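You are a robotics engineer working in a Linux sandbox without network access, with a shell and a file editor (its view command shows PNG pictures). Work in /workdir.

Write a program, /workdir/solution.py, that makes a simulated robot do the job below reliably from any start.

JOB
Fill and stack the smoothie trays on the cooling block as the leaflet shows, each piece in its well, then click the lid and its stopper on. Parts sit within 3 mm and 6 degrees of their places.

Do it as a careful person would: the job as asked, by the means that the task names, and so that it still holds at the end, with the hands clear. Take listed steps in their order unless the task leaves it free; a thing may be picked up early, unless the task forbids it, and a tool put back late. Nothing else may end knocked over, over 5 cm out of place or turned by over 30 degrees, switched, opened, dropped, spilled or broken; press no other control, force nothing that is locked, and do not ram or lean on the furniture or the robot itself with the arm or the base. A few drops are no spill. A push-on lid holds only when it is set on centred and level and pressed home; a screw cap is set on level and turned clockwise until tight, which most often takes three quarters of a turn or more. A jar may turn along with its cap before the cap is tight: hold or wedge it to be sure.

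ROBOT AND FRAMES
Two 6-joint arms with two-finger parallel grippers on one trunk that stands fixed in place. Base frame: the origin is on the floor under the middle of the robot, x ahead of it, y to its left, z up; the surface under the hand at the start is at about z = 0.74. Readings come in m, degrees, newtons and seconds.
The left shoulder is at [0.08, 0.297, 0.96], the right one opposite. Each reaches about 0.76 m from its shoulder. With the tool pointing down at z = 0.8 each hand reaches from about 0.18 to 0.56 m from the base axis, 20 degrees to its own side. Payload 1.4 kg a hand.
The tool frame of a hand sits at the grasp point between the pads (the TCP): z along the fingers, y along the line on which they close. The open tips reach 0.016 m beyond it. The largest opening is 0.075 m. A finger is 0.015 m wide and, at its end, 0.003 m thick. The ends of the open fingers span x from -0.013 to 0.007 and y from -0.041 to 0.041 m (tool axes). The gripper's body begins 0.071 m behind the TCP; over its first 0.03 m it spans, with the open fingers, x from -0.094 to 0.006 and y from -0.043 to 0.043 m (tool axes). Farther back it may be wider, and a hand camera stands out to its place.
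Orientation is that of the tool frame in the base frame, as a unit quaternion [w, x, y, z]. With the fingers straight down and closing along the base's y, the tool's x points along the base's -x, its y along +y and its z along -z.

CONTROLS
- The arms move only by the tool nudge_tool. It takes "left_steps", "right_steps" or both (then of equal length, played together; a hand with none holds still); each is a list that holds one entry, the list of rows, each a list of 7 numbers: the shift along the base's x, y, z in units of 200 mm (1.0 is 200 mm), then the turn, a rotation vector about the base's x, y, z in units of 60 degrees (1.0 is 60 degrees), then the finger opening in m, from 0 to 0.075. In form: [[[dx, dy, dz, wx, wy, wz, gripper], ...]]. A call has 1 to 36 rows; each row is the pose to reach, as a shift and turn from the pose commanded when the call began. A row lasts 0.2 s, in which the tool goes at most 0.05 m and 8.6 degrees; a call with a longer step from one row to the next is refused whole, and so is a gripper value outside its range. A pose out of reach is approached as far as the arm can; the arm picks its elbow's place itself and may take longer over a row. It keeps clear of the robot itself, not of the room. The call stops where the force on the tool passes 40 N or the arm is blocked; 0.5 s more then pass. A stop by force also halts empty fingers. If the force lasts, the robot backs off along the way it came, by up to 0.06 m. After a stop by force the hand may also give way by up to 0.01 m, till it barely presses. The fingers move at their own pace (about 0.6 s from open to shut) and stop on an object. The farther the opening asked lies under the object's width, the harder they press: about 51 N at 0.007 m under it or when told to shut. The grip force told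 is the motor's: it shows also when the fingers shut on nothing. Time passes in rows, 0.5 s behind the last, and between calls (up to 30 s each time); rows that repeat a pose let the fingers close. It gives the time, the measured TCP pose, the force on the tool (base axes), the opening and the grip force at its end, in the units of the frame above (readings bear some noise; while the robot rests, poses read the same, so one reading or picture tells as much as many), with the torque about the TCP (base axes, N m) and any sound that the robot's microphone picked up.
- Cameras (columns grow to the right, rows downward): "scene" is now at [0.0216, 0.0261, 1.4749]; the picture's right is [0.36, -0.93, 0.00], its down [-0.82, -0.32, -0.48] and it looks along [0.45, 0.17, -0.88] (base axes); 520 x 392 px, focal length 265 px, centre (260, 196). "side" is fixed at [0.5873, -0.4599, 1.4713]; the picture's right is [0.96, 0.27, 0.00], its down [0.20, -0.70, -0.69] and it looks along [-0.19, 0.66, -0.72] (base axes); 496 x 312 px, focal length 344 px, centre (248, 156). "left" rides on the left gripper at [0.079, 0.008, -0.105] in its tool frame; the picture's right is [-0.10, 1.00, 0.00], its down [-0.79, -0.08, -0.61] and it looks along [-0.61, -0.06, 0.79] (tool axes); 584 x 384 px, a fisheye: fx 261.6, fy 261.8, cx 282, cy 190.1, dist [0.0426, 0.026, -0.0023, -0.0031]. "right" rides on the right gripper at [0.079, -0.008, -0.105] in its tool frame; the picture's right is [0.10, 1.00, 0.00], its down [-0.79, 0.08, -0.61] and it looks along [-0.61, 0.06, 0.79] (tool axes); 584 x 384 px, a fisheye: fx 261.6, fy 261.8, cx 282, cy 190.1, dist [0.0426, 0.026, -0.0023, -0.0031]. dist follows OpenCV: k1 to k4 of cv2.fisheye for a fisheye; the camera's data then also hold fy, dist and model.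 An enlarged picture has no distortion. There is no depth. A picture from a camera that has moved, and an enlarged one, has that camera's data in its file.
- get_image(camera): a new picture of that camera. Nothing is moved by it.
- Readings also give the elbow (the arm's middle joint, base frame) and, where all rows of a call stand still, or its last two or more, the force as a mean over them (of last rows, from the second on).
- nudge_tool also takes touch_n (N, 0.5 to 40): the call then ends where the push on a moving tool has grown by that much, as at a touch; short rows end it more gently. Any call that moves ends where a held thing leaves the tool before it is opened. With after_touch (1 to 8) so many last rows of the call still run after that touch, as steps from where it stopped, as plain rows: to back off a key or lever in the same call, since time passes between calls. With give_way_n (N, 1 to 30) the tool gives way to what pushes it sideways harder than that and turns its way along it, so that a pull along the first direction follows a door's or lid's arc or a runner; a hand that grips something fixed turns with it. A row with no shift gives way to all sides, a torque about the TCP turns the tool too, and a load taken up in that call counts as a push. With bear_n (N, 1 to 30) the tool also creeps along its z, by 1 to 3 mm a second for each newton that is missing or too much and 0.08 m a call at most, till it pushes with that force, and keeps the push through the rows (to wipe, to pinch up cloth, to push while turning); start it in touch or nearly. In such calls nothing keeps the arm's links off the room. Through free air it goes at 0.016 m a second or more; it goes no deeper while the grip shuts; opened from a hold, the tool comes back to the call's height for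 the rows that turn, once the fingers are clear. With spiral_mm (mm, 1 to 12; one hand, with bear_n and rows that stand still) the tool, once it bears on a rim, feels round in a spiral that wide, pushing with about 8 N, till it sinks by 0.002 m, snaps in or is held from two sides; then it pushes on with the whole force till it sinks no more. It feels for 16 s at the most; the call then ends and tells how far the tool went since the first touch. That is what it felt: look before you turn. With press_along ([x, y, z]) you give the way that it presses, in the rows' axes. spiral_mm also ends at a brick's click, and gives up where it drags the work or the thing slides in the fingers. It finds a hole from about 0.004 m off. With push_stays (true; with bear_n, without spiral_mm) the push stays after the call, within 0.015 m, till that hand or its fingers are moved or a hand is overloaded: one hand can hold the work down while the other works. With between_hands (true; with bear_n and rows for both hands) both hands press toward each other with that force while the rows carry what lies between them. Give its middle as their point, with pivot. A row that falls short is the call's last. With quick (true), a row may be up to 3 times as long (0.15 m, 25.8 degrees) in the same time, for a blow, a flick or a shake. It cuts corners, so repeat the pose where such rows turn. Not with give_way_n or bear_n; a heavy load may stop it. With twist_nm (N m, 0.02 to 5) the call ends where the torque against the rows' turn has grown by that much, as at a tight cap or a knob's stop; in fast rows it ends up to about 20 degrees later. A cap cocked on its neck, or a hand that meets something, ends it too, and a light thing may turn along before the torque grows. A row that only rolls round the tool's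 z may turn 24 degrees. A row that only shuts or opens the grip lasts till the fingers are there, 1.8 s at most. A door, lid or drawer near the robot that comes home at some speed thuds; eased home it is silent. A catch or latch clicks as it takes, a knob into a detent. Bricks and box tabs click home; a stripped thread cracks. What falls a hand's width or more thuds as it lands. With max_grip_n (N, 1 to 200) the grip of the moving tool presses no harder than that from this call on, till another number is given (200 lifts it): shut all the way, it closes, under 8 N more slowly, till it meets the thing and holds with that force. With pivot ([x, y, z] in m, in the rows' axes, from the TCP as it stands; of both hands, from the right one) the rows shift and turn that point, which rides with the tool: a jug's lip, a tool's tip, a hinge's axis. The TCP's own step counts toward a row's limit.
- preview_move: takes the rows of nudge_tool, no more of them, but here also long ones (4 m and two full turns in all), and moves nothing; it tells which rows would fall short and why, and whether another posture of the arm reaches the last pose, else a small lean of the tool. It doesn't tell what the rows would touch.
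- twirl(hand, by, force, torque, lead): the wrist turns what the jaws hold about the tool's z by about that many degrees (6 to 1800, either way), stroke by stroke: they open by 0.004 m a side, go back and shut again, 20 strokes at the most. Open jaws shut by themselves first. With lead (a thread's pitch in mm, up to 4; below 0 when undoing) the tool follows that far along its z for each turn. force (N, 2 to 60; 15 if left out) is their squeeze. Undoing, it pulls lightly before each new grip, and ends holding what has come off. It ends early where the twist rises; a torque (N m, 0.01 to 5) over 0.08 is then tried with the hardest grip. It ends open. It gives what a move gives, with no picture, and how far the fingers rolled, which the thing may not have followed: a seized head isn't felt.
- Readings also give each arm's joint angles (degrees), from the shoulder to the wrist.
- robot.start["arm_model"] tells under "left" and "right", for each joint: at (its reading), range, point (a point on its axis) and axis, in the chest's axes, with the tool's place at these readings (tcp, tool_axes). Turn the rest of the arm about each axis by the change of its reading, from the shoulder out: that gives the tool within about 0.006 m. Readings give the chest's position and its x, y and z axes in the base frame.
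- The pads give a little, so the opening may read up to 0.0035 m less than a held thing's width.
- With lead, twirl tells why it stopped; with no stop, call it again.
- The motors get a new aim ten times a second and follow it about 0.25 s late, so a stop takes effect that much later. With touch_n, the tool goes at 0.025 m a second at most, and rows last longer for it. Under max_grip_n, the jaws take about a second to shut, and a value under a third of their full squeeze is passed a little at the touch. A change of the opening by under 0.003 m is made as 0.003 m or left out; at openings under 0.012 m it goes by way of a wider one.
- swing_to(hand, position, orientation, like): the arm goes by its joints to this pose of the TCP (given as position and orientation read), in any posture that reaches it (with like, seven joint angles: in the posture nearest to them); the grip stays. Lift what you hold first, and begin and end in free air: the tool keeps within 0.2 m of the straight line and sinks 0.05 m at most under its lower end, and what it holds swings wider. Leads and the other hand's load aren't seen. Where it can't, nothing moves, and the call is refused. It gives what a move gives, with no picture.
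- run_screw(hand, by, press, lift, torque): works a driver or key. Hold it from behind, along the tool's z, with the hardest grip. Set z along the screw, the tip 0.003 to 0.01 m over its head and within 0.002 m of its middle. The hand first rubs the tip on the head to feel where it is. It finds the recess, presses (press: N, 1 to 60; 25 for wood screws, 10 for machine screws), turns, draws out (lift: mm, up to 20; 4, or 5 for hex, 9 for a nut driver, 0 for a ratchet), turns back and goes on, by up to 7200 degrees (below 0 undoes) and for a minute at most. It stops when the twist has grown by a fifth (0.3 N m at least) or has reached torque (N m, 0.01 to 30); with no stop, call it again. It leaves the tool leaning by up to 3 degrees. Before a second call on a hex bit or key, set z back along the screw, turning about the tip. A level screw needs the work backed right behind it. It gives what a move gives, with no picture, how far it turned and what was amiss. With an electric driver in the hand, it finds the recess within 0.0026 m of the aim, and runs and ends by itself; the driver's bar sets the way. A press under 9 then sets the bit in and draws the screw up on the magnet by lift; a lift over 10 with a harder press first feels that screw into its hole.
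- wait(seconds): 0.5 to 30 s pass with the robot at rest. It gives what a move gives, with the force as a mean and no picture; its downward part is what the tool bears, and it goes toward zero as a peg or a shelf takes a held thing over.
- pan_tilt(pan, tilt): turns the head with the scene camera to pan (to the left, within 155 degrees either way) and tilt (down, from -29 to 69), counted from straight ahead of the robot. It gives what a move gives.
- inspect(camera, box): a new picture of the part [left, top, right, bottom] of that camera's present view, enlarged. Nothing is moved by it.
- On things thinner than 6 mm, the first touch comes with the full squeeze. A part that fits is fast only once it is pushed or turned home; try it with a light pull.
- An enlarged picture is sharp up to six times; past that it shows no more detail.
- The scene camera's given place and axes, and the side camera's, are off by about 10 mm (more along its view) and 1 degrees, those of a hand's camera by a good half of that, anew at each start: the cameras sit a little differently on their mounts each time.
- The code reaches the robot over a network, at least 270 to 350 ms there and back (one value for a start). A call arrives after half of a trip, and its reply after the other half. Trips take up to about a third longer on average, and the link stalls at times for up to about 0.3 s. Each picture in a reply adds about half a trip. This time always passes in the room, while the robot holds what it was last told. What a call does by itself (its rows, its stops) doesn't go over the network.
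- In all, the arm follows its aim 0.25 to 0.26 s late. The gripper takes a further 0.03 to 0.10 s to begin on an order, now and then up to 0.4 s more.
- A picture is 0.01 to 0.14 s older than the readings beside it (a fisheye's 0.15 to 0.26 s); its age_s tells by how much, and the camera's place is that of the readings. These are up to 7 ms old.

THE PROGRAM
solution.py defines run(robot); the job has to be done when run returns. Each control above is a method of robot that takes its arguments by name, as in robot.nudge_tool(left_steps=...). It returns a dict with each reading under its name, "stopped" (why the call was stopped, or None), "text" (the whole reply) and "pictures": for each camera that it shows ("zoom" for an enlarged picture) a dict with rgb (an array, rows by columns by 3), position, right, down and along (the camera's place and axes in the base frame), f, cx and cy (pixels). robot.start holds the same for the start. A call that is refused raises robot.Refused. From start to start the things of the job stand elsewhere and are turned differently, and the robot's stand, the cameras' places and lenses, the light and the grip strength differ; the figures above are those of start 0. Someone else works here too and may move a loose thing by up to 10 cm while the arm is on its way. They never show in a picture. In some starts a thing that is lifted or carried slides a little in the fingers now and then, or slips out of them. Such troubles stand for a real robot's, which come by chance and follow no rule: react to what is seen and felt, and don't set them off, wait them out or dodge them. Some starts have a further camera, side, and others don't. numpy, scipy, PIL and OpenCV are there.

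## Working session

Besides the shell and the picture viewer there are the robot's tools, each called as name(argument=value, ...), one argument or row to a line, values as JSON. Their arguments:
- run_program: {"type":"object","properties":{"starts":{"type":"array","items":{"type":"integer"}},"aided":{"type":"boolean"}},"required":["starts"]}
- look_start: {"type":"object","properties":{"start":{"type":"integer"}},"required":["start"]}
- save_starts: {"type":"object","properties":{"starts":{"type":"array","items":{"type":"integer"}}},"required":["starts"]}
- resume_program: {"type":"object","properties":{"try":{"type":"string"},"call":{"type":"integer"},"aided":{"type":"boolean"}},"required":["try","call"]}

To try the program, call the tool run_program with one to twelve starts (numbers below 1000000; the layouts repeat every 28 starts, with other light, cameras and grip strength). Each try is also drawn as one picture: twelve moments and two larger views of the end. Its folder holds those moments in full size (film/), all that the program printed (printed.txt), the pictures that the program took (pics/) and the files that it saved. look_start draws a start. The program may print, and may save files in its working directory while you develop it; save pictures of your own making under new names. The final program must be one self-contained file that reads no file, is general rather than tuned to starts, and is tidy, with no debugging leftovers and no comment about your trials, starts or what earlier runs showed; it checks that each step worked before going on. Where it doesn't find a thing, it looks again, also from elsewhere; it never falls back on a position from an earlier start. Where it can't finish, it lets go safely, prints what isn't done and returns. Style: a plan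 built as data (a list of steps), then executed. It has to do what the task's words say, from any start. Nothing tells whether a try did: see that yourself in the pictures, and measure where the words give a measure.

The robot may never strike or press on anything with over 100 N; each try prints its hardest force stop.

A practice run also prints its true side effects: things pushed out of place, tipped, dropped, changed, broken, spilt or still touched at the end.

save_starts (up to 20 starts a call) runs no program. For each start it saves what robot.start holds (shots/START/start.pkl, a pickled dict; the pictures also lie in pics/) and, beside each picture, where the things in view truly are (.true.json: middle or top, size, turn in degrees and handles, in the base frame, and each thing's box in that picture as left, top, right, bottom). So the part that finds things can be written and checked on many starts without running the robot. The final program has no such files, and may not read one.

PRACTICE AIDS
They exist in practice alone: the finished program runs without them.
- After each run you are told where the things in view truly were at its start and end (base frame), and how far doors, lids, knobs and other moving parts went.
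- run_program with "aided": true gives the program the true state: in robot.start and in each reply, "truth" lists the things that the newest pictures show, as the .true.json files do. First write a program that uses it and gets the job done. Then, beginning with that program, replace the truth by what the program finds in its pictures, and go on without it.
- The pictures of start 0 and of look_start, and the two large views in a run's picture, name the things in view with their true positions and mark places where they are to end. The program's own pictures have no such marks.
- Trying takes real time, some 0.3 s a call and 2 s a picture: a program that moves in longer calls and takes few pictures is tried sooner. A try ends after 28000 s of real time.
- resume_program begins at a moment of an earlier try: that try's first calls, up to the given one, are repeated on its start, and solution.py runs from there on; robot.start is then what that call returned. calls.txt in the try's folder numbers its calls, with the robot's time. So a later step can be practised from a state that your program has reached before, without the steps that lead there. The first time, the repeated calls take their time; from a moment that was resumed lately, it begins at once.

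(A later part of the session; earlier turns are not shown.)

```bash
cd /workdir && cat src/a_base.py src/b_parts.py
```

```text
"""Fill and stack the smoothie trays on the cooling block, then click the lid and its stopper on.

The head camera finds the parts by fitting their shapes to picture edges. Each arm is calibrated
against those parts with its hand camera, and every grasp and placement is aimed and checked by sight.
Poses are 4x4 matrices; lengths are in metres and angles in radians unless a name says otherwise.
"""
from collections import Counter, namedtuple
from contextlib import suppress
from dataclasses import dataclass, field
from itertools import product

import cv2
import numpy as np
from numpy.linalg import inv, norm
from scipy import ndimage
from scipy.optimize import least_squares
from scipy.spatial.transform import Rotation

DEG = np.pi / 180
X, Y, Z = np.eye(3)


class Setback(Exception):
    """A step did not work out; it may be tried again after a fresh look."""


# ---------------------------------------------------------------- geometry

def rotation(vectors):
    vectors = np.array(vectors, float)
    return Rotation.from_rotvec(vectors.reshape(-1, 3)).as_matrix().reshape(*vectors.shape, 3)


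def rotvec(matrix):
    return Rotation.from_matrix(matrix[..., :3, :3]).as_rotvec()


def frame(position=(0, 0, 0), axes=np.eye(3)):
    pose = np.zeros((*np.broadcast_shapes(np.shape(position)[:-1], np.shape(axes)[:-2]), 4, 4))
    pose[..., :3, :3], pose[..., :3, 3], pose[..., 3, 3] = axes, position, 1
    return pose


def turn(axis, angle):
    return frame(axes=rotation(np.multiply.outer(angle, axis)))


def moved(pose, shift=(0, 0, 0), spin=(0, 0, 0)):
    """The pose shifted, and turned about its own origin, in the outer frame's axes."""
    return frame(pose[..., :3, 3] + shift, rotation(spin) @ pose[..., :3, :3])


def difference(target, pose):
    """The shift and spin that take pose to target."""
    return target[..., :3, 3] - pose[..., :3, 3], rotvec(target @ inv(pose))


def transform(pose, points):
    shift = pose[:3, 3] if pose.ndim == 2 else pose[..., None, :3, 3]
    return np.asarray(points) @ np.swapaxes(pose[..., :3, :3], -1, -2) + shift


def tilt_of(pose):
    return np.arccos(np.clip(np.abs(pose[..., 2, 2]), 0, 1))


def yaw_of(pose):
    return np.arctan2(pose[1, 0], pose[0, 0])


def level(position, yaw=0.0):
    return frame(position, rotation(Z * yaw))


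def unit(vectors):
    return vectors / np.maximum(norm(vectors, axis=-1, keepdims=True), 1e-12)


def circle(radius, z, centre=(0, 0), count=24):
    """Points and outward normals of a level circle."""
    angles = np.arange(count) * 2 * np.pi / count
    normals = np.c_[np.cos(angles), np.sin(angles), np.zeros(count)]
    return normals * radius + [*centre, z], normals


def rectangle(half, corner, z, centre=(0, 0), spacing=0.005):
    """Points and outward normals of the straight sides of a level rectangle with rounded corners."""
    points, normals = [], []
    for normal in (X, Y, -X, -Y):
        along = np.cross(Z, normal)
        length = np.abs(along[:2]) @ half - corner
        for step in np.linspace(-length, length, int(2 * length / spacing) + 1):
            points.append(normal * (np.abs(normal[:2]) @ half) + along * step + [*centre, z])
            normals.append(normal)
    return np.array(points), np.array(normals)


def lathe(profile, count=24):
    return np.vstack([circle(radius, z, count=count)[0] for radius, z in profile])


def box(low, high):
    return np.array(list(product(*zip(low, high))), float)


def tiles(low, high, size=0.04):
    """A box cut into smaller ones, side by side."""
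    xs, ys = (np.linspace(low[k], high[k], int((high[k] - low[k]) / size) + 2) for k in (0, 1))
    return [box((xs[i], ys[j], low[2]), (xs[i + 1], ys[j + 1], high[2]))
            for i, j in product(range(len(xs) - 1), range(len(ys) - 1))]

# ---------------------------------------------------------------- the parts

TABLE_Z = 0.74
BOARD_Z = TABLE_Z + 0.010
RIM_HALF = np.array([0.090, 0.0625])
WALL = 0.003
BLOCK_HEIGHT = 0.030
TRAY_HEIGHT = 0.036
TRAY_PITCH = 0.031
WELL_RIDGE_Z, WELL_FLOOR_Z = -0.0253, -0.029
WELLS = {"middle": (0, 0), "round 1": (-0.052, 0.027), "round 2": (0.052, -0.027),
         "long 1": (0.050, 0.029), "long 2": (-0.050, -0.029)}
LID_HEIGHT = 0.007
KNOB_RADIUS, KNOB_HEIGHT, HOLE_RADIUS = 0.019, 0.014, 0.0062

# Each material lies along a streak in (log R/G, log G/B), counted from the table's colour: end, end, width.
COLOURS = {
    "grey": ((-0.01, 0.01), (0.08, -0.06), 0.05),
    "wood": ((0.16, 0.22), (0.29, 0.48), 0.035),
    "banana": ((0.08, 0.17), (0.14, 0.42), 0.04),
    "nut": ((0.27, 0.22), (0.42, 0.41), 0.04),
    "apricot": ((0.56, 0.48), (0.68, 1.08), 0.08),
    "date": ((0.22, 0.0), (0.46, 0.12), 0.055),
    "pink": ((0.30, -0.13), (0.75, -0.24), 0.08),
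    "yellow": ((0.22, 0.72), (0.33, 1.85), 0.08),
    "green": ((-0.20, 0.20), (-0.67, 0.66), 0.09),
    "blue": ((-0.20, -0.33), (-0.80, -0.62), 0.12),
}


@dataclass(eq=False)
class Shape:
    """A part's look: convex solids seen by their outline, and level edges that are bright on their inner side."""
    colour: str
    radius: float
    solids: list = field(default_factory=list)
    edges: list = field(default_factory=list)
    roughness: float = 0.00018


def inward(edge):
    return edge[0], -edge[1]


def rim_edges():
    return [rectangle(RIM_HALF, 0.008, 0), inward(rectangle(RIM_HALF - WALL, 0.006, 0))]


def well_edges():
    edges = []
    for name, centre in WELLS.items():
        if name.startswith("long"):
            edges += [rectangle((0.0240, 0.0140), 0.006, WELL_RIDGE_Z, centre, 0.007),
                      inward(rectangle((0.0218, 0.0118), 0.004, WELL_RIDGE_Z, centre, 0.007))]
        else:
            edges += [circle(0.0194, WELL_RIDGE_Z, centre, 16), inward(circle(0.0172, WELL_RIDGE_Z, centre, 16))]
    return edges


def mirrored(profile):
    return profile + [(radius, -z) for radius, z in profile if z]


OBLONG = np.array([(x, size * side * y, size * z) for side in (1, -1)
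                   for size, x in mirrored([(1, 0), (0.96, 0.006), (0.82, 0.0146), (0.39, 0.020)])
                   for y, z in mirrored([(0.010, 0.0005), (0.0072, 0.0055), (0.003, 0.008)])])
SHAPES = {
    "block": Shape("blue", 0.11, edges=rim_edges()),
    "yellow tray": Shape("yellow", 0.11, edges=rim_edges() + well_edges()),
    "green tray": Shape("green", 0.11, edges=rim_edges() + well_edges()),
    "pink tray": Shape("pink", 0.11, edges=rim_edges() + well_edges()),
    "lid": Shape("grey", 0.11, edges=[rectangle(RIM_HALF, 0.008, 0, spacing=0.003), circle(KNOB_RADIUS, KNOB_HEIGHT - 0.001),
                                      inward(circle(HOLE_RADIUS, KNOB_HEIGHT - 0.0008))]),
    "banana": Shape("banana", 0.018, [lathe(mirrored([(0.0149, 0.0077), (0.0132, 0.010)]))],
                    [circle(0.0148, 0.0077, count=40), circle(0.0132, 0.010, count=60)], 0.0004),
    "apricot": Shape("apricot", 0.017, [lathe(mirrored([(0.0152, 0.001), (0.0145, 0.0038), (0.011, 0.008)]))], [], 0.0003),
    "date": Shape("date", 0.021, [OBLONG], [], 0.0003),
    "nut": Shape("nut", 0.021, [OBLONG], [], 0.0003),
    "stopper": Shape("blue", 0.016, [lathe([(0.0108, 0), (0.0108, 0.0032), (0.0071, 0.0052)]),
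                                     lathe([(0.0071, 0.003), (0.0068, 0.015), (0.006, 0.0157)]),
                                     lathe([(0.0045, -0.0052), (0.0058, -0.004), (0.0058, 0.001)])]),
}
KNOB_RINGS = [circle(radius, z, count=60) for radius, z in ((KNOB_RADIUS, -KNOB_HEIGHT), (KNOB_RADIUS, -0.0014), (0.0176, 0), (0.0073, 0))]
KNOB = Shape("grey", KNOB_RADIUS, edges=KNOB_RINGS + [inward(ring) for ring in KNOB_RINGS], roughness=0.00012)
TRAYS = ("yellow tray", "green tray", "pink tray")
PIECES = ("banana", "apricot", "date", "nut")
SMALL = (*PIECES, "stopper")
ROUND = ("banana", "apricot", "stopper")
TOPPLED = 48 * DEG
TOPPLED_REST = {"banana": [79], "apricot": [75], "date": [64], "nut": [64], "stopper": [40, 109]}


def tray_body(height, floor_z):
    (long, short), body = RIM_HALF, tiles((*-RIM_HALF, -height), (*RIM_HALF, floor_z))
    walls = tiles((-long, short - WALL, floor_z), (long, short, 0)) + tiles((long - WALL, -short, floor_z), (long, short, 0))
    return body + walls + [wall * [-1, -1, 1] for wall in walls]


# The room that each part takes up, as convex solids.
BODIES = {
    **{kind: SHAPES[kind].solids for kind in PIECES},
    "stopper": SHAPES["stopper"].solids + [lathe([(0.005, -0.0063), (0.006, 0)])],
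    **{kind: tray_body(TRAY_HEIGHT, WELL_FLOOR_Z) for kind in TRAYS},
    "block": tray_body(BLOCK_HEIGHT, -0.0055),
    "lid": tiles((*-RIM_HALF, -LID_HEIGHT), (*RIM_HALF, 0)) + [lathe([(KNOB_RADIUS, 0), (KNOB_RADIUS, KNOB_HEIGHT)])],
    "holder": [lathe([(0.011, -0.004), (0.011, 0.004)])],
}

# Cross-sections of a finger in the tool frame: z, least x, greatest x, inner and outer face beyond the pad.
FINGER = np.array([(0.016, -0.0054, 0.0060, 0.0, 0.00275), (-0.0118, -0.0298, 0.0065, 0.00016, 0.0074),
                   (-0.044, -0.058, 0.0070, 0.00036, 0.0204), (-0.058, -0.092, 0.0070, 0.0004, 0.027)])
TIPS = np.array([0, 0, 0.016])
WIDEST = 0.075
PALM = box((-0.094, -0.047, -0.087), (0.007, 0.047, -0.054))


def finger_solids(gap, sections=FINGER):
    rings = [[(x, gap / 2 + y, z) for x in (low, high) for y in faces] for z, low, high, *faces in sections]
    return [np.vstack(pair) * [1, side, 1] for pair in zip(rings, rings[1:]) for side in (1, -1)]




# ---------------------------------------------------------------- the surroundings

BOARD_HALF = np.array([0.164, 0.144])
USUAL_TOP = {"block": TABLE_Z + BLOCK_HEIGHT, "lid": BOARD_Z + LID_HEIGHT, **dict.fromkeys(TRAYS, BOARD_Z + TRAY_HEIGHT)}
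FLOOR_Z = {"block": -0.0055, **dict.fromkeys(TRAYS, WELL_FLOOR_Z), "lid": 0.0}
RISE = {"block": 0.0, **dict.fromkeys(TRAYS, TRAY_PITCH), "lid": 0.004}
FOOT = {**dict.fromkeys(TRAYS, 0.005), "lid": 0.003, "stopper": 0.0063}
HEAD_POSES = [(18, 58), (-25, 55), (50, 55)]

# The plate that carries the arms, and the leaflet that leans back behind the board (from the board's middle).
PLATE_EDGE = 0.16
PLATE = box((-0.2, -0.42, TABLE_Z), (PLATE_EDGE, 0.42, 0.87))
LEAFLET = [box((0.185 + 0.54 * z, 0.05, z), (0.2 + 0.54 * z, 0.49, z + 0.02)) for z in np.arange(0, 0.3, 0.02)]
```

```bash
cd /workdir && cat src/c_vision.py src/d_chain.py
```

```text
# ---------------------------------------------------------------- seeing

Fit = namedtuple("Fit", "pose support covariance")


def chroma(rgb):
    logs = np.log(rgb + 8)
    return logs[..., :2] - logs[..., 1:]


def colour_distance(tone, colour):
    start, end, width = COLOURS[colour]
    streak = np.subtract(end, start)
    offset = tone - start
    share = np.clip(offset @ streak / (streak @ streak), 0, 1)
    return norm(offset - share[..., None] * streak, axis=-1) / width


def closeness(distance, tolerance=1.3):
    return 1 / (1 + (distance / tolerance) ** 4)


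class View:
    """An enlarged (distortion-free) picture, its camera's pose and the table's colour in that camera."""

    def __init__(self, picture, pose, cast):
        self.rgb = cv2.GaussianBlur(picture["rgb"].astype(np.float32), (0, 0), 0.7)
        self.focal = picture["f"]
        self.centre = np.array([picture["cx"], picture["cy"]]) - 0.5
        self.pose = pose
        self.cast = cast
        self.hidden = np.zeros(self.rgb.shape[:2], bool)

    def project(self, points):
        local = transform(inv(self.pose), points)
        return local[..., :2] / np.maximum(local[..., 2:], 0.005) * self.focal + self.centre

    def rays(self, pixels):
        flat = (np.asarray(pixels, float) - self.centre) / self.focal
        return np.concatenate([flat, np.ones_like(flat[..., :1])], -1) @ self.pose[:3, :3].T

    def on_plane(self, pixels, z):
        rays = self.rays(pixels)
        return self.pose[:3, 3] + rays * (z - self.pose[2, 3]) / rays[..., 2:]

    def scale(self, point):
        """Pixels per metre at a point."""
        return self.focal / max(transform(inv(self.pose), point)[2], 0.03)

    def shows(self, pixels):
        height, width = self.hidden.shape
        columns, rows = np.round(pixels).astype(int).T
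        inside = (columns > 2) & (rows > 2) & (columns < width - 3) & (rows < height - 3)
        return inside & ~self.hidden[rows.clip(0, height - 1), columns.clip(0, width - 1)]

    def sample(self, pixels):
        return cv2.remap(self.rgb, pixels.astype(np.float32), None, cv2.INTER_LINEAR, borderMode=cv2.BORDER_REPLICATE)

    def likeness(self, rgb, colour):
        return closeness(colour_distance(chroma(rgb) - self.cast, colour))

    def unlikeness(self, rgb, colour):
        """The distance from a colour, counting less in deep shadow."""
        if colour == "dark":
            return np.zeros(rgb.shape[:-1])
        return colour_distance(chroma(rgb) - self.cast, colour) / np.hypot(1, 45 / (rgb.mean(-1) + 8))

    def mask(self, colour, blur=0.8):
        return (self.likeness(cv2.GaussianBlur(self.rgb, (0, 0), blur), colour) > 0.5) & ~self.hidden

    def cover(self, solids, pose=np.eye(4)):
        """The pixels that convex solids at this pose take up."""
        covered = np.zeros(self.hidden.shape, np.uint8)
        for solid in solids:
            pixels = np.round(self.project(transform(pose, solid)).clip(-3e4, 3e4)).astype(np.int32)
            cv2.fillConvexPoly(covered, cv2.convexHull(pixels), 1)
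        return covered > 0


def outline_samples(view, solids, pose, spacing):
    """Points along the joint outline of convex solids, with their outward normals in the picture."""
    hulls = []
    for solid in solids:
        corners = transform(pose, solid)
        pixels = view.project(corners)
        order = cv2.convexHull(pixels.astype(np.float32), returnPoints=False)[:, 0]
        sides = np.roll(pixels[order], -1, 0) - pixels[order]
        hulls.append((corners[order], pixels[order], unit(sides[:, ::-1] * [1, -1]), norm(sides, axis=1)))
    points, normals = [], []
    for hull in hulls:
        corners, _, outward, lengths = hull
        ends = np.cumsum(lengths)
        marks = np.arange(0, ends[-1], max(spacing * view.scale(pose[:3, 3]), 1.5))
        side = np.searchsorted(ends, marks, "right")
        share = ((ends[side] - marks) / lengths[side])[:, None]
        spots = corners[side] * share + np.roll(corners, -1, 0)[side] * (1 - share)
        free = np.ones(len(spots), bool)
        for other in hulls:
            if other is not hull:
                free &= ((view.project(spots)[:, None] - other[1]) * other[2]).sum(-1).max(1) > 1
        points.append(spots[free])
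        normals.append(outward[side][free])
    return np.vstack(points), np.vstack(normals)


def edge_samples(view, edges, pose):
    """Points along level edges that no wall hides, with their outward normals in the picture."""
    local, outward = (np.vstack(part) for part in zip(*edges))
    eye = inv(pose)[:3] @ view.pose[:, 3]
    at_rim = local + (eye - local) * (local[:, 2:] / (local[:, 2:] - eye[2]))
    seen = (local[:, 2] >= 0) | (np.abs(at_rim[:, :2]) < RIM_HALF - 2 * WALL).all(1)
    local, outward = local[seen], outward[seen]
    pixels = view.project(transform(pose, local))
    along = unit(view.project(transform(pose, local + 1e-4 * np.cross(outward, Z))) - pixels)
    return transform(pose, local), along[:, ::-1] * [1, -1]


def samples(view, shape, pose):
    if not shape.solids:
        return edge_samples(view, shape.edges, pose)
    found = [outline_samples(view, shape.solids, pose, 0.0012)]
    facing = unit(view.pose[:3, 3] - pose[:3, 3]) @ pose[:3, 2]
    if shape.edges and abs(facing) > 0.35:
        found.append(edge_samples(view, shape.edges, pose @ turn(X, np.pi * (facing < 0))))
    return [np.vstack(part) for part in zip(*found)]


def edge_candidates(view, shape, pixels, normals, reach, flank, keep=5):
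    """For each sample the likeliest offsets of the shape's edge along its normal, and their weights."""
    steps = np.linspace(-reach, reach, int(np.clip(4 * reach, 17, 101)))
    spots = pixels[:, None] + normals[:, None] * steps[:, None]
    along = normals[:, None, ::-1] * [1, -1]

    def colour_at(step):
        return sum(view.sample(spots + step * normals[:, None] + side * flank * along) for side in (-0.8, 0, 0.8)) / 3

    before, behind = colour_at(-0.8), colour_at(0.8)
    slope = norm(before - behind, axis=-1)
    rise, fall = slope - np.roll(slope, 1, 1), slope - np.roll(slope, -1, 1)
    peaks = (rise >= 0) & (fall > 0)
    peaks[:, [0, -1]] = False
    inner, outer = colour_at(-flank)[peaks], colour_at(flank)[peaks]
    inner_off, outer_off = view.unlikeness(inner, shape.colour), view.unlikeness(outer, shape.colour)
    contrast = 1 - 0.92 * closeness(outer_off)
    if shape.edges:
        contrast = np.maximum(contrast, (before - behind).sum(-1)[peaks] > 0)
    elif shape.colour == "dark":
        beyond = np.minimum(outer, colour_at(3 * flank)[peaks])
        contrast = np.tanh(((beyond - inner).mean(-1).clip(0) / (0.25 * view.rgb[::8, ::8].mean())) ** 2)
    weights = np.zeros(slope.shape)
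    weights[peaks] = (np.tanh((slope[peaks] / (0.05 * inner.mean(-1) + 2)) ** 2)
                      * closeness(inner_off, np.hypot(1.3, 0.4 * outer_off)) * contrast)
    offsets = steps + peaks * (steps[1] - steps[0]) * 0.5 * (rise - fall) / (np.abs(rise + fall) + 1e-6)
    best = np.argsort(-weights, axis=1)[:, :keep]
    return np.take_along_axis(offsets, best, 1), np.take_along_axis(weights, best, 1)


def edge_terms(view, shape, pose, reach):
    """What one view offers to a fit: how each edge sample moves with the pose, and its candidates."""
    points, normals = samples(view, shape, pose)
    pixels = view.project(points)
    shown = view.shows(pixels)
    if shown.sum() < 8:
        return None
    points, normals, pixels = points[shown], normals[shown], pixels[shown]
    scale = view.scale(pose[:3, 3])
    by_shift = np.stack([((view.project(points + 1e-5 * axis) - pixels) * normals).sum(1) for axis in (X, Y, Z)], 1) * 1e5
    jacobian = np.hstack([by_shift, np.cross(points - pose[:3, 3], by_shift)])
    noise = max(0.5, scale * shape.roughness)
    reach = max(reach * scale, 4 * noise)
    flank = 3.5 if shape.solids else np.clip(0.0008 * scale, 1.5, 3.5)
    offsets, weights = edge_candidates(view, shape, pixels, normals, reach, flank)
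    return jacobian, normals, offsets, weights, reach, noise


def best_change(terms, stiffness, gone, guesses):
    """From several guesses, climb to the change of pose that brings most samples onto a candidate edge."""
    changes = guesses
    for width in np.geomspace(0.35, 0.08, 8):
        system, pull, support = np.diag(stiffness)[None], -stiffness * gone, 0
        for jacobian, offsets, weights, reach, noise in terms:
            sigma = max(width * reach, noise)
            near = weights * np.exp(-0.5 * np.minimum(((offsets - (changes @ jacobian.T)[..., None]) / sigma) ** 2, 60))
            total = near.sum(-1) + 1e-9
            trust = total / (total + 0.3) / (2 * sigma) ** 2
            system = system + jacobian.T @ (jacobian * trust[..., None])
            pull = pull + (trust * (near * offsets).sum(-1) / total) @ jacobian
            support = support + near.max(-1).mean(-1) / len(terms)
        changes = np.linalg.solve(system, pull[..., None])[..., 0]
    best = np.argmax(support - 0.005 * (gone + changes) ** 2 @ stiffness)
    return changes[best], float(support[best]), system[best]


def fit(views, shape, start, freedom, reach, slack=0.0015):
    """Fit a shape's pose to the edges in some views.

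    freedom: how far the pose may lie from start (three shifts, three spins); reach: how far edges are sought;
    slack: how far the views after the first may be displaced. support is the share of edges that were found.
    """
    pose, count = start, 4 + 2 * len(views)
    freedom = np.r_[freedom, [slack] * (count - 6)]
    lever = np.r_[1, 1, 1, [shape.radius] * 3, [1] * (count - 6)]
    step, support, system = np.zeros(count), 0.0, None
    scatter = np.random.default_rng(0).normal(size=(24, count)) * (np.arange(24) > 0)[:, None]
    for reach in [reach * 0.4 ** k for k in range(6) if k < 2 or reach * 0.4 ** k > 0.0007] + [0]:
        terms = []
        for index, view in enumerate(views):
            centre, shift = view.centre, np.zeros((2, count))
            if index:
                shift[:, 4 + 2 * index:6 + 2 * index] = view.scale(pose[:3, 3]) * np.eye(2)
            view.centre = centre + shift @ step
            term = edge_terms(view, shape, pose, reach)
            view.centre = centre
            if term:
                terms.append((np.pad(term[0], ((0, 0), (0, count - 6))) + term[1] @ shift, *term[2:]))
        if not terms:
            return Fit(pose, 0.0, np.diag(freedom[:6] ** 2))
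        guesses = scatter[:24 if reach > 0.0025 else 1] * np.minimum(freedom, 0.4 * reach / lever)
        gone = np.r_[np.concatenate(difference(pose, start)), step[6:]]
        change, support, system = best_change(terms, freedom ** -2, gone, guesses)
        pose, step = moved(pose, change[:3], change[3:6]), step + change
    return Fit(pose, support, inv(system)[:6, :6])


def support_of(found):
    return found.support


def freedom(shift, tilt, yaw, height=None):
    return np.array([shift, shift, shift if height is None else height, tilt * DEG, tilt * DEG, yaw * DEG])


def blobs(mask, opening=3):
    """The pixels of each patch of a mask, largest first."""
    disc = cv2.getStructuringElement(cv2.MORPH_ELLIPSE, (opening, opening))
    labels, _ = ndimage.label(cv2.morphologyEx(mask.astype(np.uint8), cv2.MORPH_OPEN, disc))
    found = [np.argwhere(labels[window] == index + 1)[:, ::-1] + [window[1].start, window[0].start]
             for index, window in enumerate(ndimage.find_objects(labels))]
    return sorted(found, key=len, reverse=True)


def match_box(view, pixels, top_z, depth):
    """The level pose of a tray-sized box that best covers these pixels, and their overlap."""
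    patch = np.zeros(view.hidden.shape, bool)
    patch[pixels[:, 1], pixels[:, 0]] = True
    patch = ndimage.binary_fill_holes(patch)

    def overlap(guess):
        covered = view.cover([box((*-RIM_HALF, -depth), (*RIM_HALF, 0))], level((*guess[:2], top_z), guess[2]))
        return (covered & patch).sum() / (covered | patch).sum()

    middle = view.on_plane(pixels.mean(0), top_z - depth / 2)
    best = max((np.r_[middle[:2], yaw] for yaw in np.arange(0, 180, 10) * DEG), key=overlap)
    for step in (0.008, 0.008, 0.004, 0.004, 0.002, 0.002):
        for axis in (X, Y, 10 * Z):
            best = max((best, best + step * axis, best - step * axis), key=overlap)
    return level((*best[:2], top_z), best[2]), overlap(best)


def from_above(view, centre, half, z, cell):
    """The picture laid onto a level square of the world (rows along y, columns along x), and its points."""
    steps = np.arange(-half, half + cell / 2, cell)
    points = np.stack([*np.meshgrid(centre[0] + steps, centre[1] + steps), np.full((len(steps),) * 2, z)], -1)
    return view.sample(view.project(points)), points


def lid_guesses(view, centre, half, z, cell=0.0025, count=4):
    """Level poses at which a bright, colourless rectangle of the lid's size stands out."""
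    rgb, points = from_above(view, centre, half, z, cell)
    pale = np.log(rgb.min(-1) + 8) + 0.2 * view.likeness(rgb, "grey")
    long, short = np.round(RIM_HALF / cell).astype(int)
    found = []
    for degrees in range(0, 180, 3):
        warp = cv2.getRotationMatrix2D(((len(pale) - 1) / 2,) * 2, degrees, 1)
        turned = cv2.warpAffine(pale, warp, pale.shape, borderMode=cv2.BORDER_REPLICATE)
        score = 1
        for axis, offset, window in ((1, long, (1, 2 * short)), (0, short, (2 * long, 1))):
            drop = np.roll(turned, 1, axis) - np.roll(turned, -1, axis)
            for sign in (1, -1):
                side = cv2.blur(np.tanh(sign * drop / 0.15), window).clip(0, 1)
                score = score * (0.1 + np.roll(side, -sign * offset, axis))
        _, best, _, spot = cv2.minMaxLoc(score)
        column, row = np.round(cv2.invertAffineTransform(warp) @ [*spot, 1]).astype(int).clip(0, len(pale) - 1)
        found.append((best, level(points[row, column], degrees * DEG)))
    return [pose for _, pose in sorted(found, key=lambda entry: -entry[0])[:count]]


def commonest_tone(tones, tone):
    """The densest spot among the tones around the given one."""
    for width in np.geomspace(0.08, 0.02, 16):
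        tone = np.average(tones, 0, np.exp(-0.5 * (norm(tones - tone, axis=1) / width) ** 2) + 1e-12)
    return tone


def cast_like(view, overview):
    """The table's colour in one camera, from the places that a camera of known cast sees too."""
    height, width = view.hidden.shape
    pixels = np.mgrid[4:width:8, 4:height:8].reshape(2, -1).T
    pixels = pixels[view.shows(pixels)]
    others = overview.project(view.on_plane(pixels, BOARD_Z))
    here, there = view.sample(pixels[None])[0], overview.sample(others[None])[0]
    plain = overview.shows(others) & (overview.likeness(there, "grey") > 0.5) & (here.max(1) < 250)
    return overview.cast + commonest_tone(chroma(here[plain]) - chroma(there[plain]), np.zeros(2))


def camera_pose(picture):
    axes = np.c_[picture["right"], picture["down"], picture["along"]]
    return frame(picture["position"], rotation(rotvec(axes)))

# ---------------------------------------------------------------- an arm's links

# Joints: azimuth, shoulder, elbow, wrist, side, roll.
AZIMUTH, SHOULDER, ELBOW, WRIST, SIDE, ROLL = range(6)
LOWEST = np.array([-115, -25, 35, -85, -60, -114]) * DEG
HIGHEST = np.array([115, 85, 165, 85, 60, 114]) * DEG
SPARE = np.array([5, 5, 9, 2.3, 5, 3]) * DEG
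ARM_BASES = {"left": (0.06, 0.3, 0.96), "right": (0.06, -0.3, 0.96)}
SHOULDER_OUT, UPPER_ARM, FOREARM, WRIST_LINK, HAND_LINK, TCP_ASIDE = 0.02, 0.264, 0.25224, 0.074, 0.1663, 0.044
FOREARM_BEND = 13.76 * DEG


def forward(joints):
    """Tool poses, from the arm's base, for joint angles."""
    azimuth, shoulder, elbow, wrist, side, roll = np.moveaxis(np.asarray(joints)[..., None], -2, 0)
    pitch = shoulder + elbow + wrist
    links = ((UPPER_ARM, shoulder), (FOREARM, shoulder + elbow - FOREARM_BEND), (WRIST_LINK, pitch))
    reach = SHOULDER_OUT * X + sum(length * (np.sin(angle) * X + np.cos(angle) * Z) for length, angle in links)
    swing = rotation(azimuth * Z)
    axes = swing @ rotation(pitch * Y) @ rotation(-side * X) @ rotation(roll * Z)
    return frame((swing @ reach[..., None])[..., 0] + axes @ [TCP_ASIDE, 0, HAND_LINK], axes)


def inverse(poses):
    """Joint angles for tool poses; for a pose that is too far, the elbow ends just beyond its limit."""
    axes = poses[..., :3, :3]
    x, y, z = np.moveaxis(poses[..., :3, 3] - axes @ [TCP_ASIDE, 0, HAND_LINK], -1, 0)
    azimuth = np.arctan2(y, x)
    local = rotation(-azimuth[..., None] * Z) @ axes
    pitch = np.arctan2(local[..., 0, 2], local[..., 2, 2]) % (2 * np.pi)
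    out, up = np.hypot(x, y) - SHOULDER_OUT - WRIST_LINK * np.sin(pitch), z - WRIST_LINK * np.cos(pitch)
    cosine = (out ** 2 + up ** 2 - UPPER_ARM ** 2 - FOREARM ** 2) / (2 * UPPER_ARM * FOREARM)
    cosine = cosine.clip(-1, np.cos(LOWEST[ELBOW] - FOREARM_BEND - DEG))
    bend = np.arccos(cosine)
    shoulder = np.arctan2(out, up) - np.arctan2(FOREARM * np.sin(bend), UPPER_ARM + FOREARM * cosine)
    elbow = bend + FOREARM_BEND
    return np.stack([azimuth, shoulder, elbow, pitch - shoulder - elbow, np.arcsin(local[..., 1, 2].clip(-1, 1)),
                     np.arctan2(local[..., 1, 0], local[..., 1, 1])], -1)


def joint_margin(joints):
    return np.minimum(joints - LOWEST, HIGHEST - joints).min(-1)


def raised(joints, heights):
    return inverse(moved(forward(joints), np.multiply.outer(heights, Z))).clip(LOWEST - DEG, HIGHEST + DEG)


def derivative(function, at, step=1e-5):
    here = function(at)
    return here, np.array([function(at + step * axis) - here for axis in np.eye(len(at))]).T / step


class Calibration:
    """Where the tool and its camera truly are for given motor readings, refined by every sighting."""

    # Joint zeros, base shift, base tilt, camera turn about the fingertips, sag of five links.
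    TYPICAL = np.r_[[0] * 9, np.array([0, -0.95, 0, 0, 0, 0.45, 0.2, 0.4, 0.73, 0.93]) * DEG]
    SPREAD = np.r_[np.array([1.3, 0.25, 0.25, 2.6, 1.6, 2.6]) * DEG, 0.010, 0.010, 0.002,
                   np.array([0.25, 0.3, 0.25, 0.6, 0.15, 0.15, 0.15, 0.2, 0.2, 0.2]) * DEG]
    SHIFT_PER_WRIST_ZERO = 0.26

    def __init__(self, base, mount):
        self.base, self.mount = frame(base), mount
        self.values, self.covariance = self.TYPICAL.copy(), np.diag(self.SPREAD ** 2)

    def stand(self, values):
        return moved(self.base, values[6:9] + self.SHIFT_PER_WRIST_ZERO * values[WRIST] * X, (*values[9:11], 0))

    @staticmethod
    def deviation(joints, values):
        _, shoulder, elbow, wrist, side, _ = np.moveaxis(joints, -1, 0)
        forearm, pitch, sag = np.sin(shoulder + elbow - FOREARM_BEND), shoulder + elbow + wrist, values[14:]
        return values[:6] + np.stack([0 * side, sag[0] * np.sin(shoulder) + sag[1] * forearm, sag[2] * forearm,
                                      sag[3] * np.sin(pitch), sag[4] * np.sin(side) * np.cos(pitch), 0 * side], -1)

    def tool(self, joints, values=None):
        values = self.values if values is None else values
        return self.stand(values) @ forward(joints + self.deviation(joints, values))

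    def camera(self, joints, values=None):
        values = self.values if values is None else values
        return self.tool(joints, values) @ frame(TIPS, rotation(values[11:14])) @ frame(-TIPS) @ self.mount

    def joints(self, poses):
        true = inverse(inv(self.stand(self.values)) @ poses)
        return true - self.deviation(true - self.values[:6], self.values)

    def learn(self, joints, seen, known, covariance):
        """Take in that a thing whose pose is known was seen so from the camera. False if that can't be."""
        def mismatch(values):
            return np.concatenate(difference(self.camera(joints, values) @ seen, known))

        values = self.values
        for _ in range(3):
            residual, jacobian = derivative(mismatch, values)
            residual = residual + jacobian @ (self.values - values)
            weight = inv(jacobian @ self.covariance @ jacobian.T + covariance)
            gain = self.covariance @ jacobian.T @ weight
            values = self.values - gain @ residual
        if residual @ weight @ residual > 30:
            return False
        self.values, self.covariance = values, self.covariance - gain @ jacobian @ self.covariance
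        return True
```

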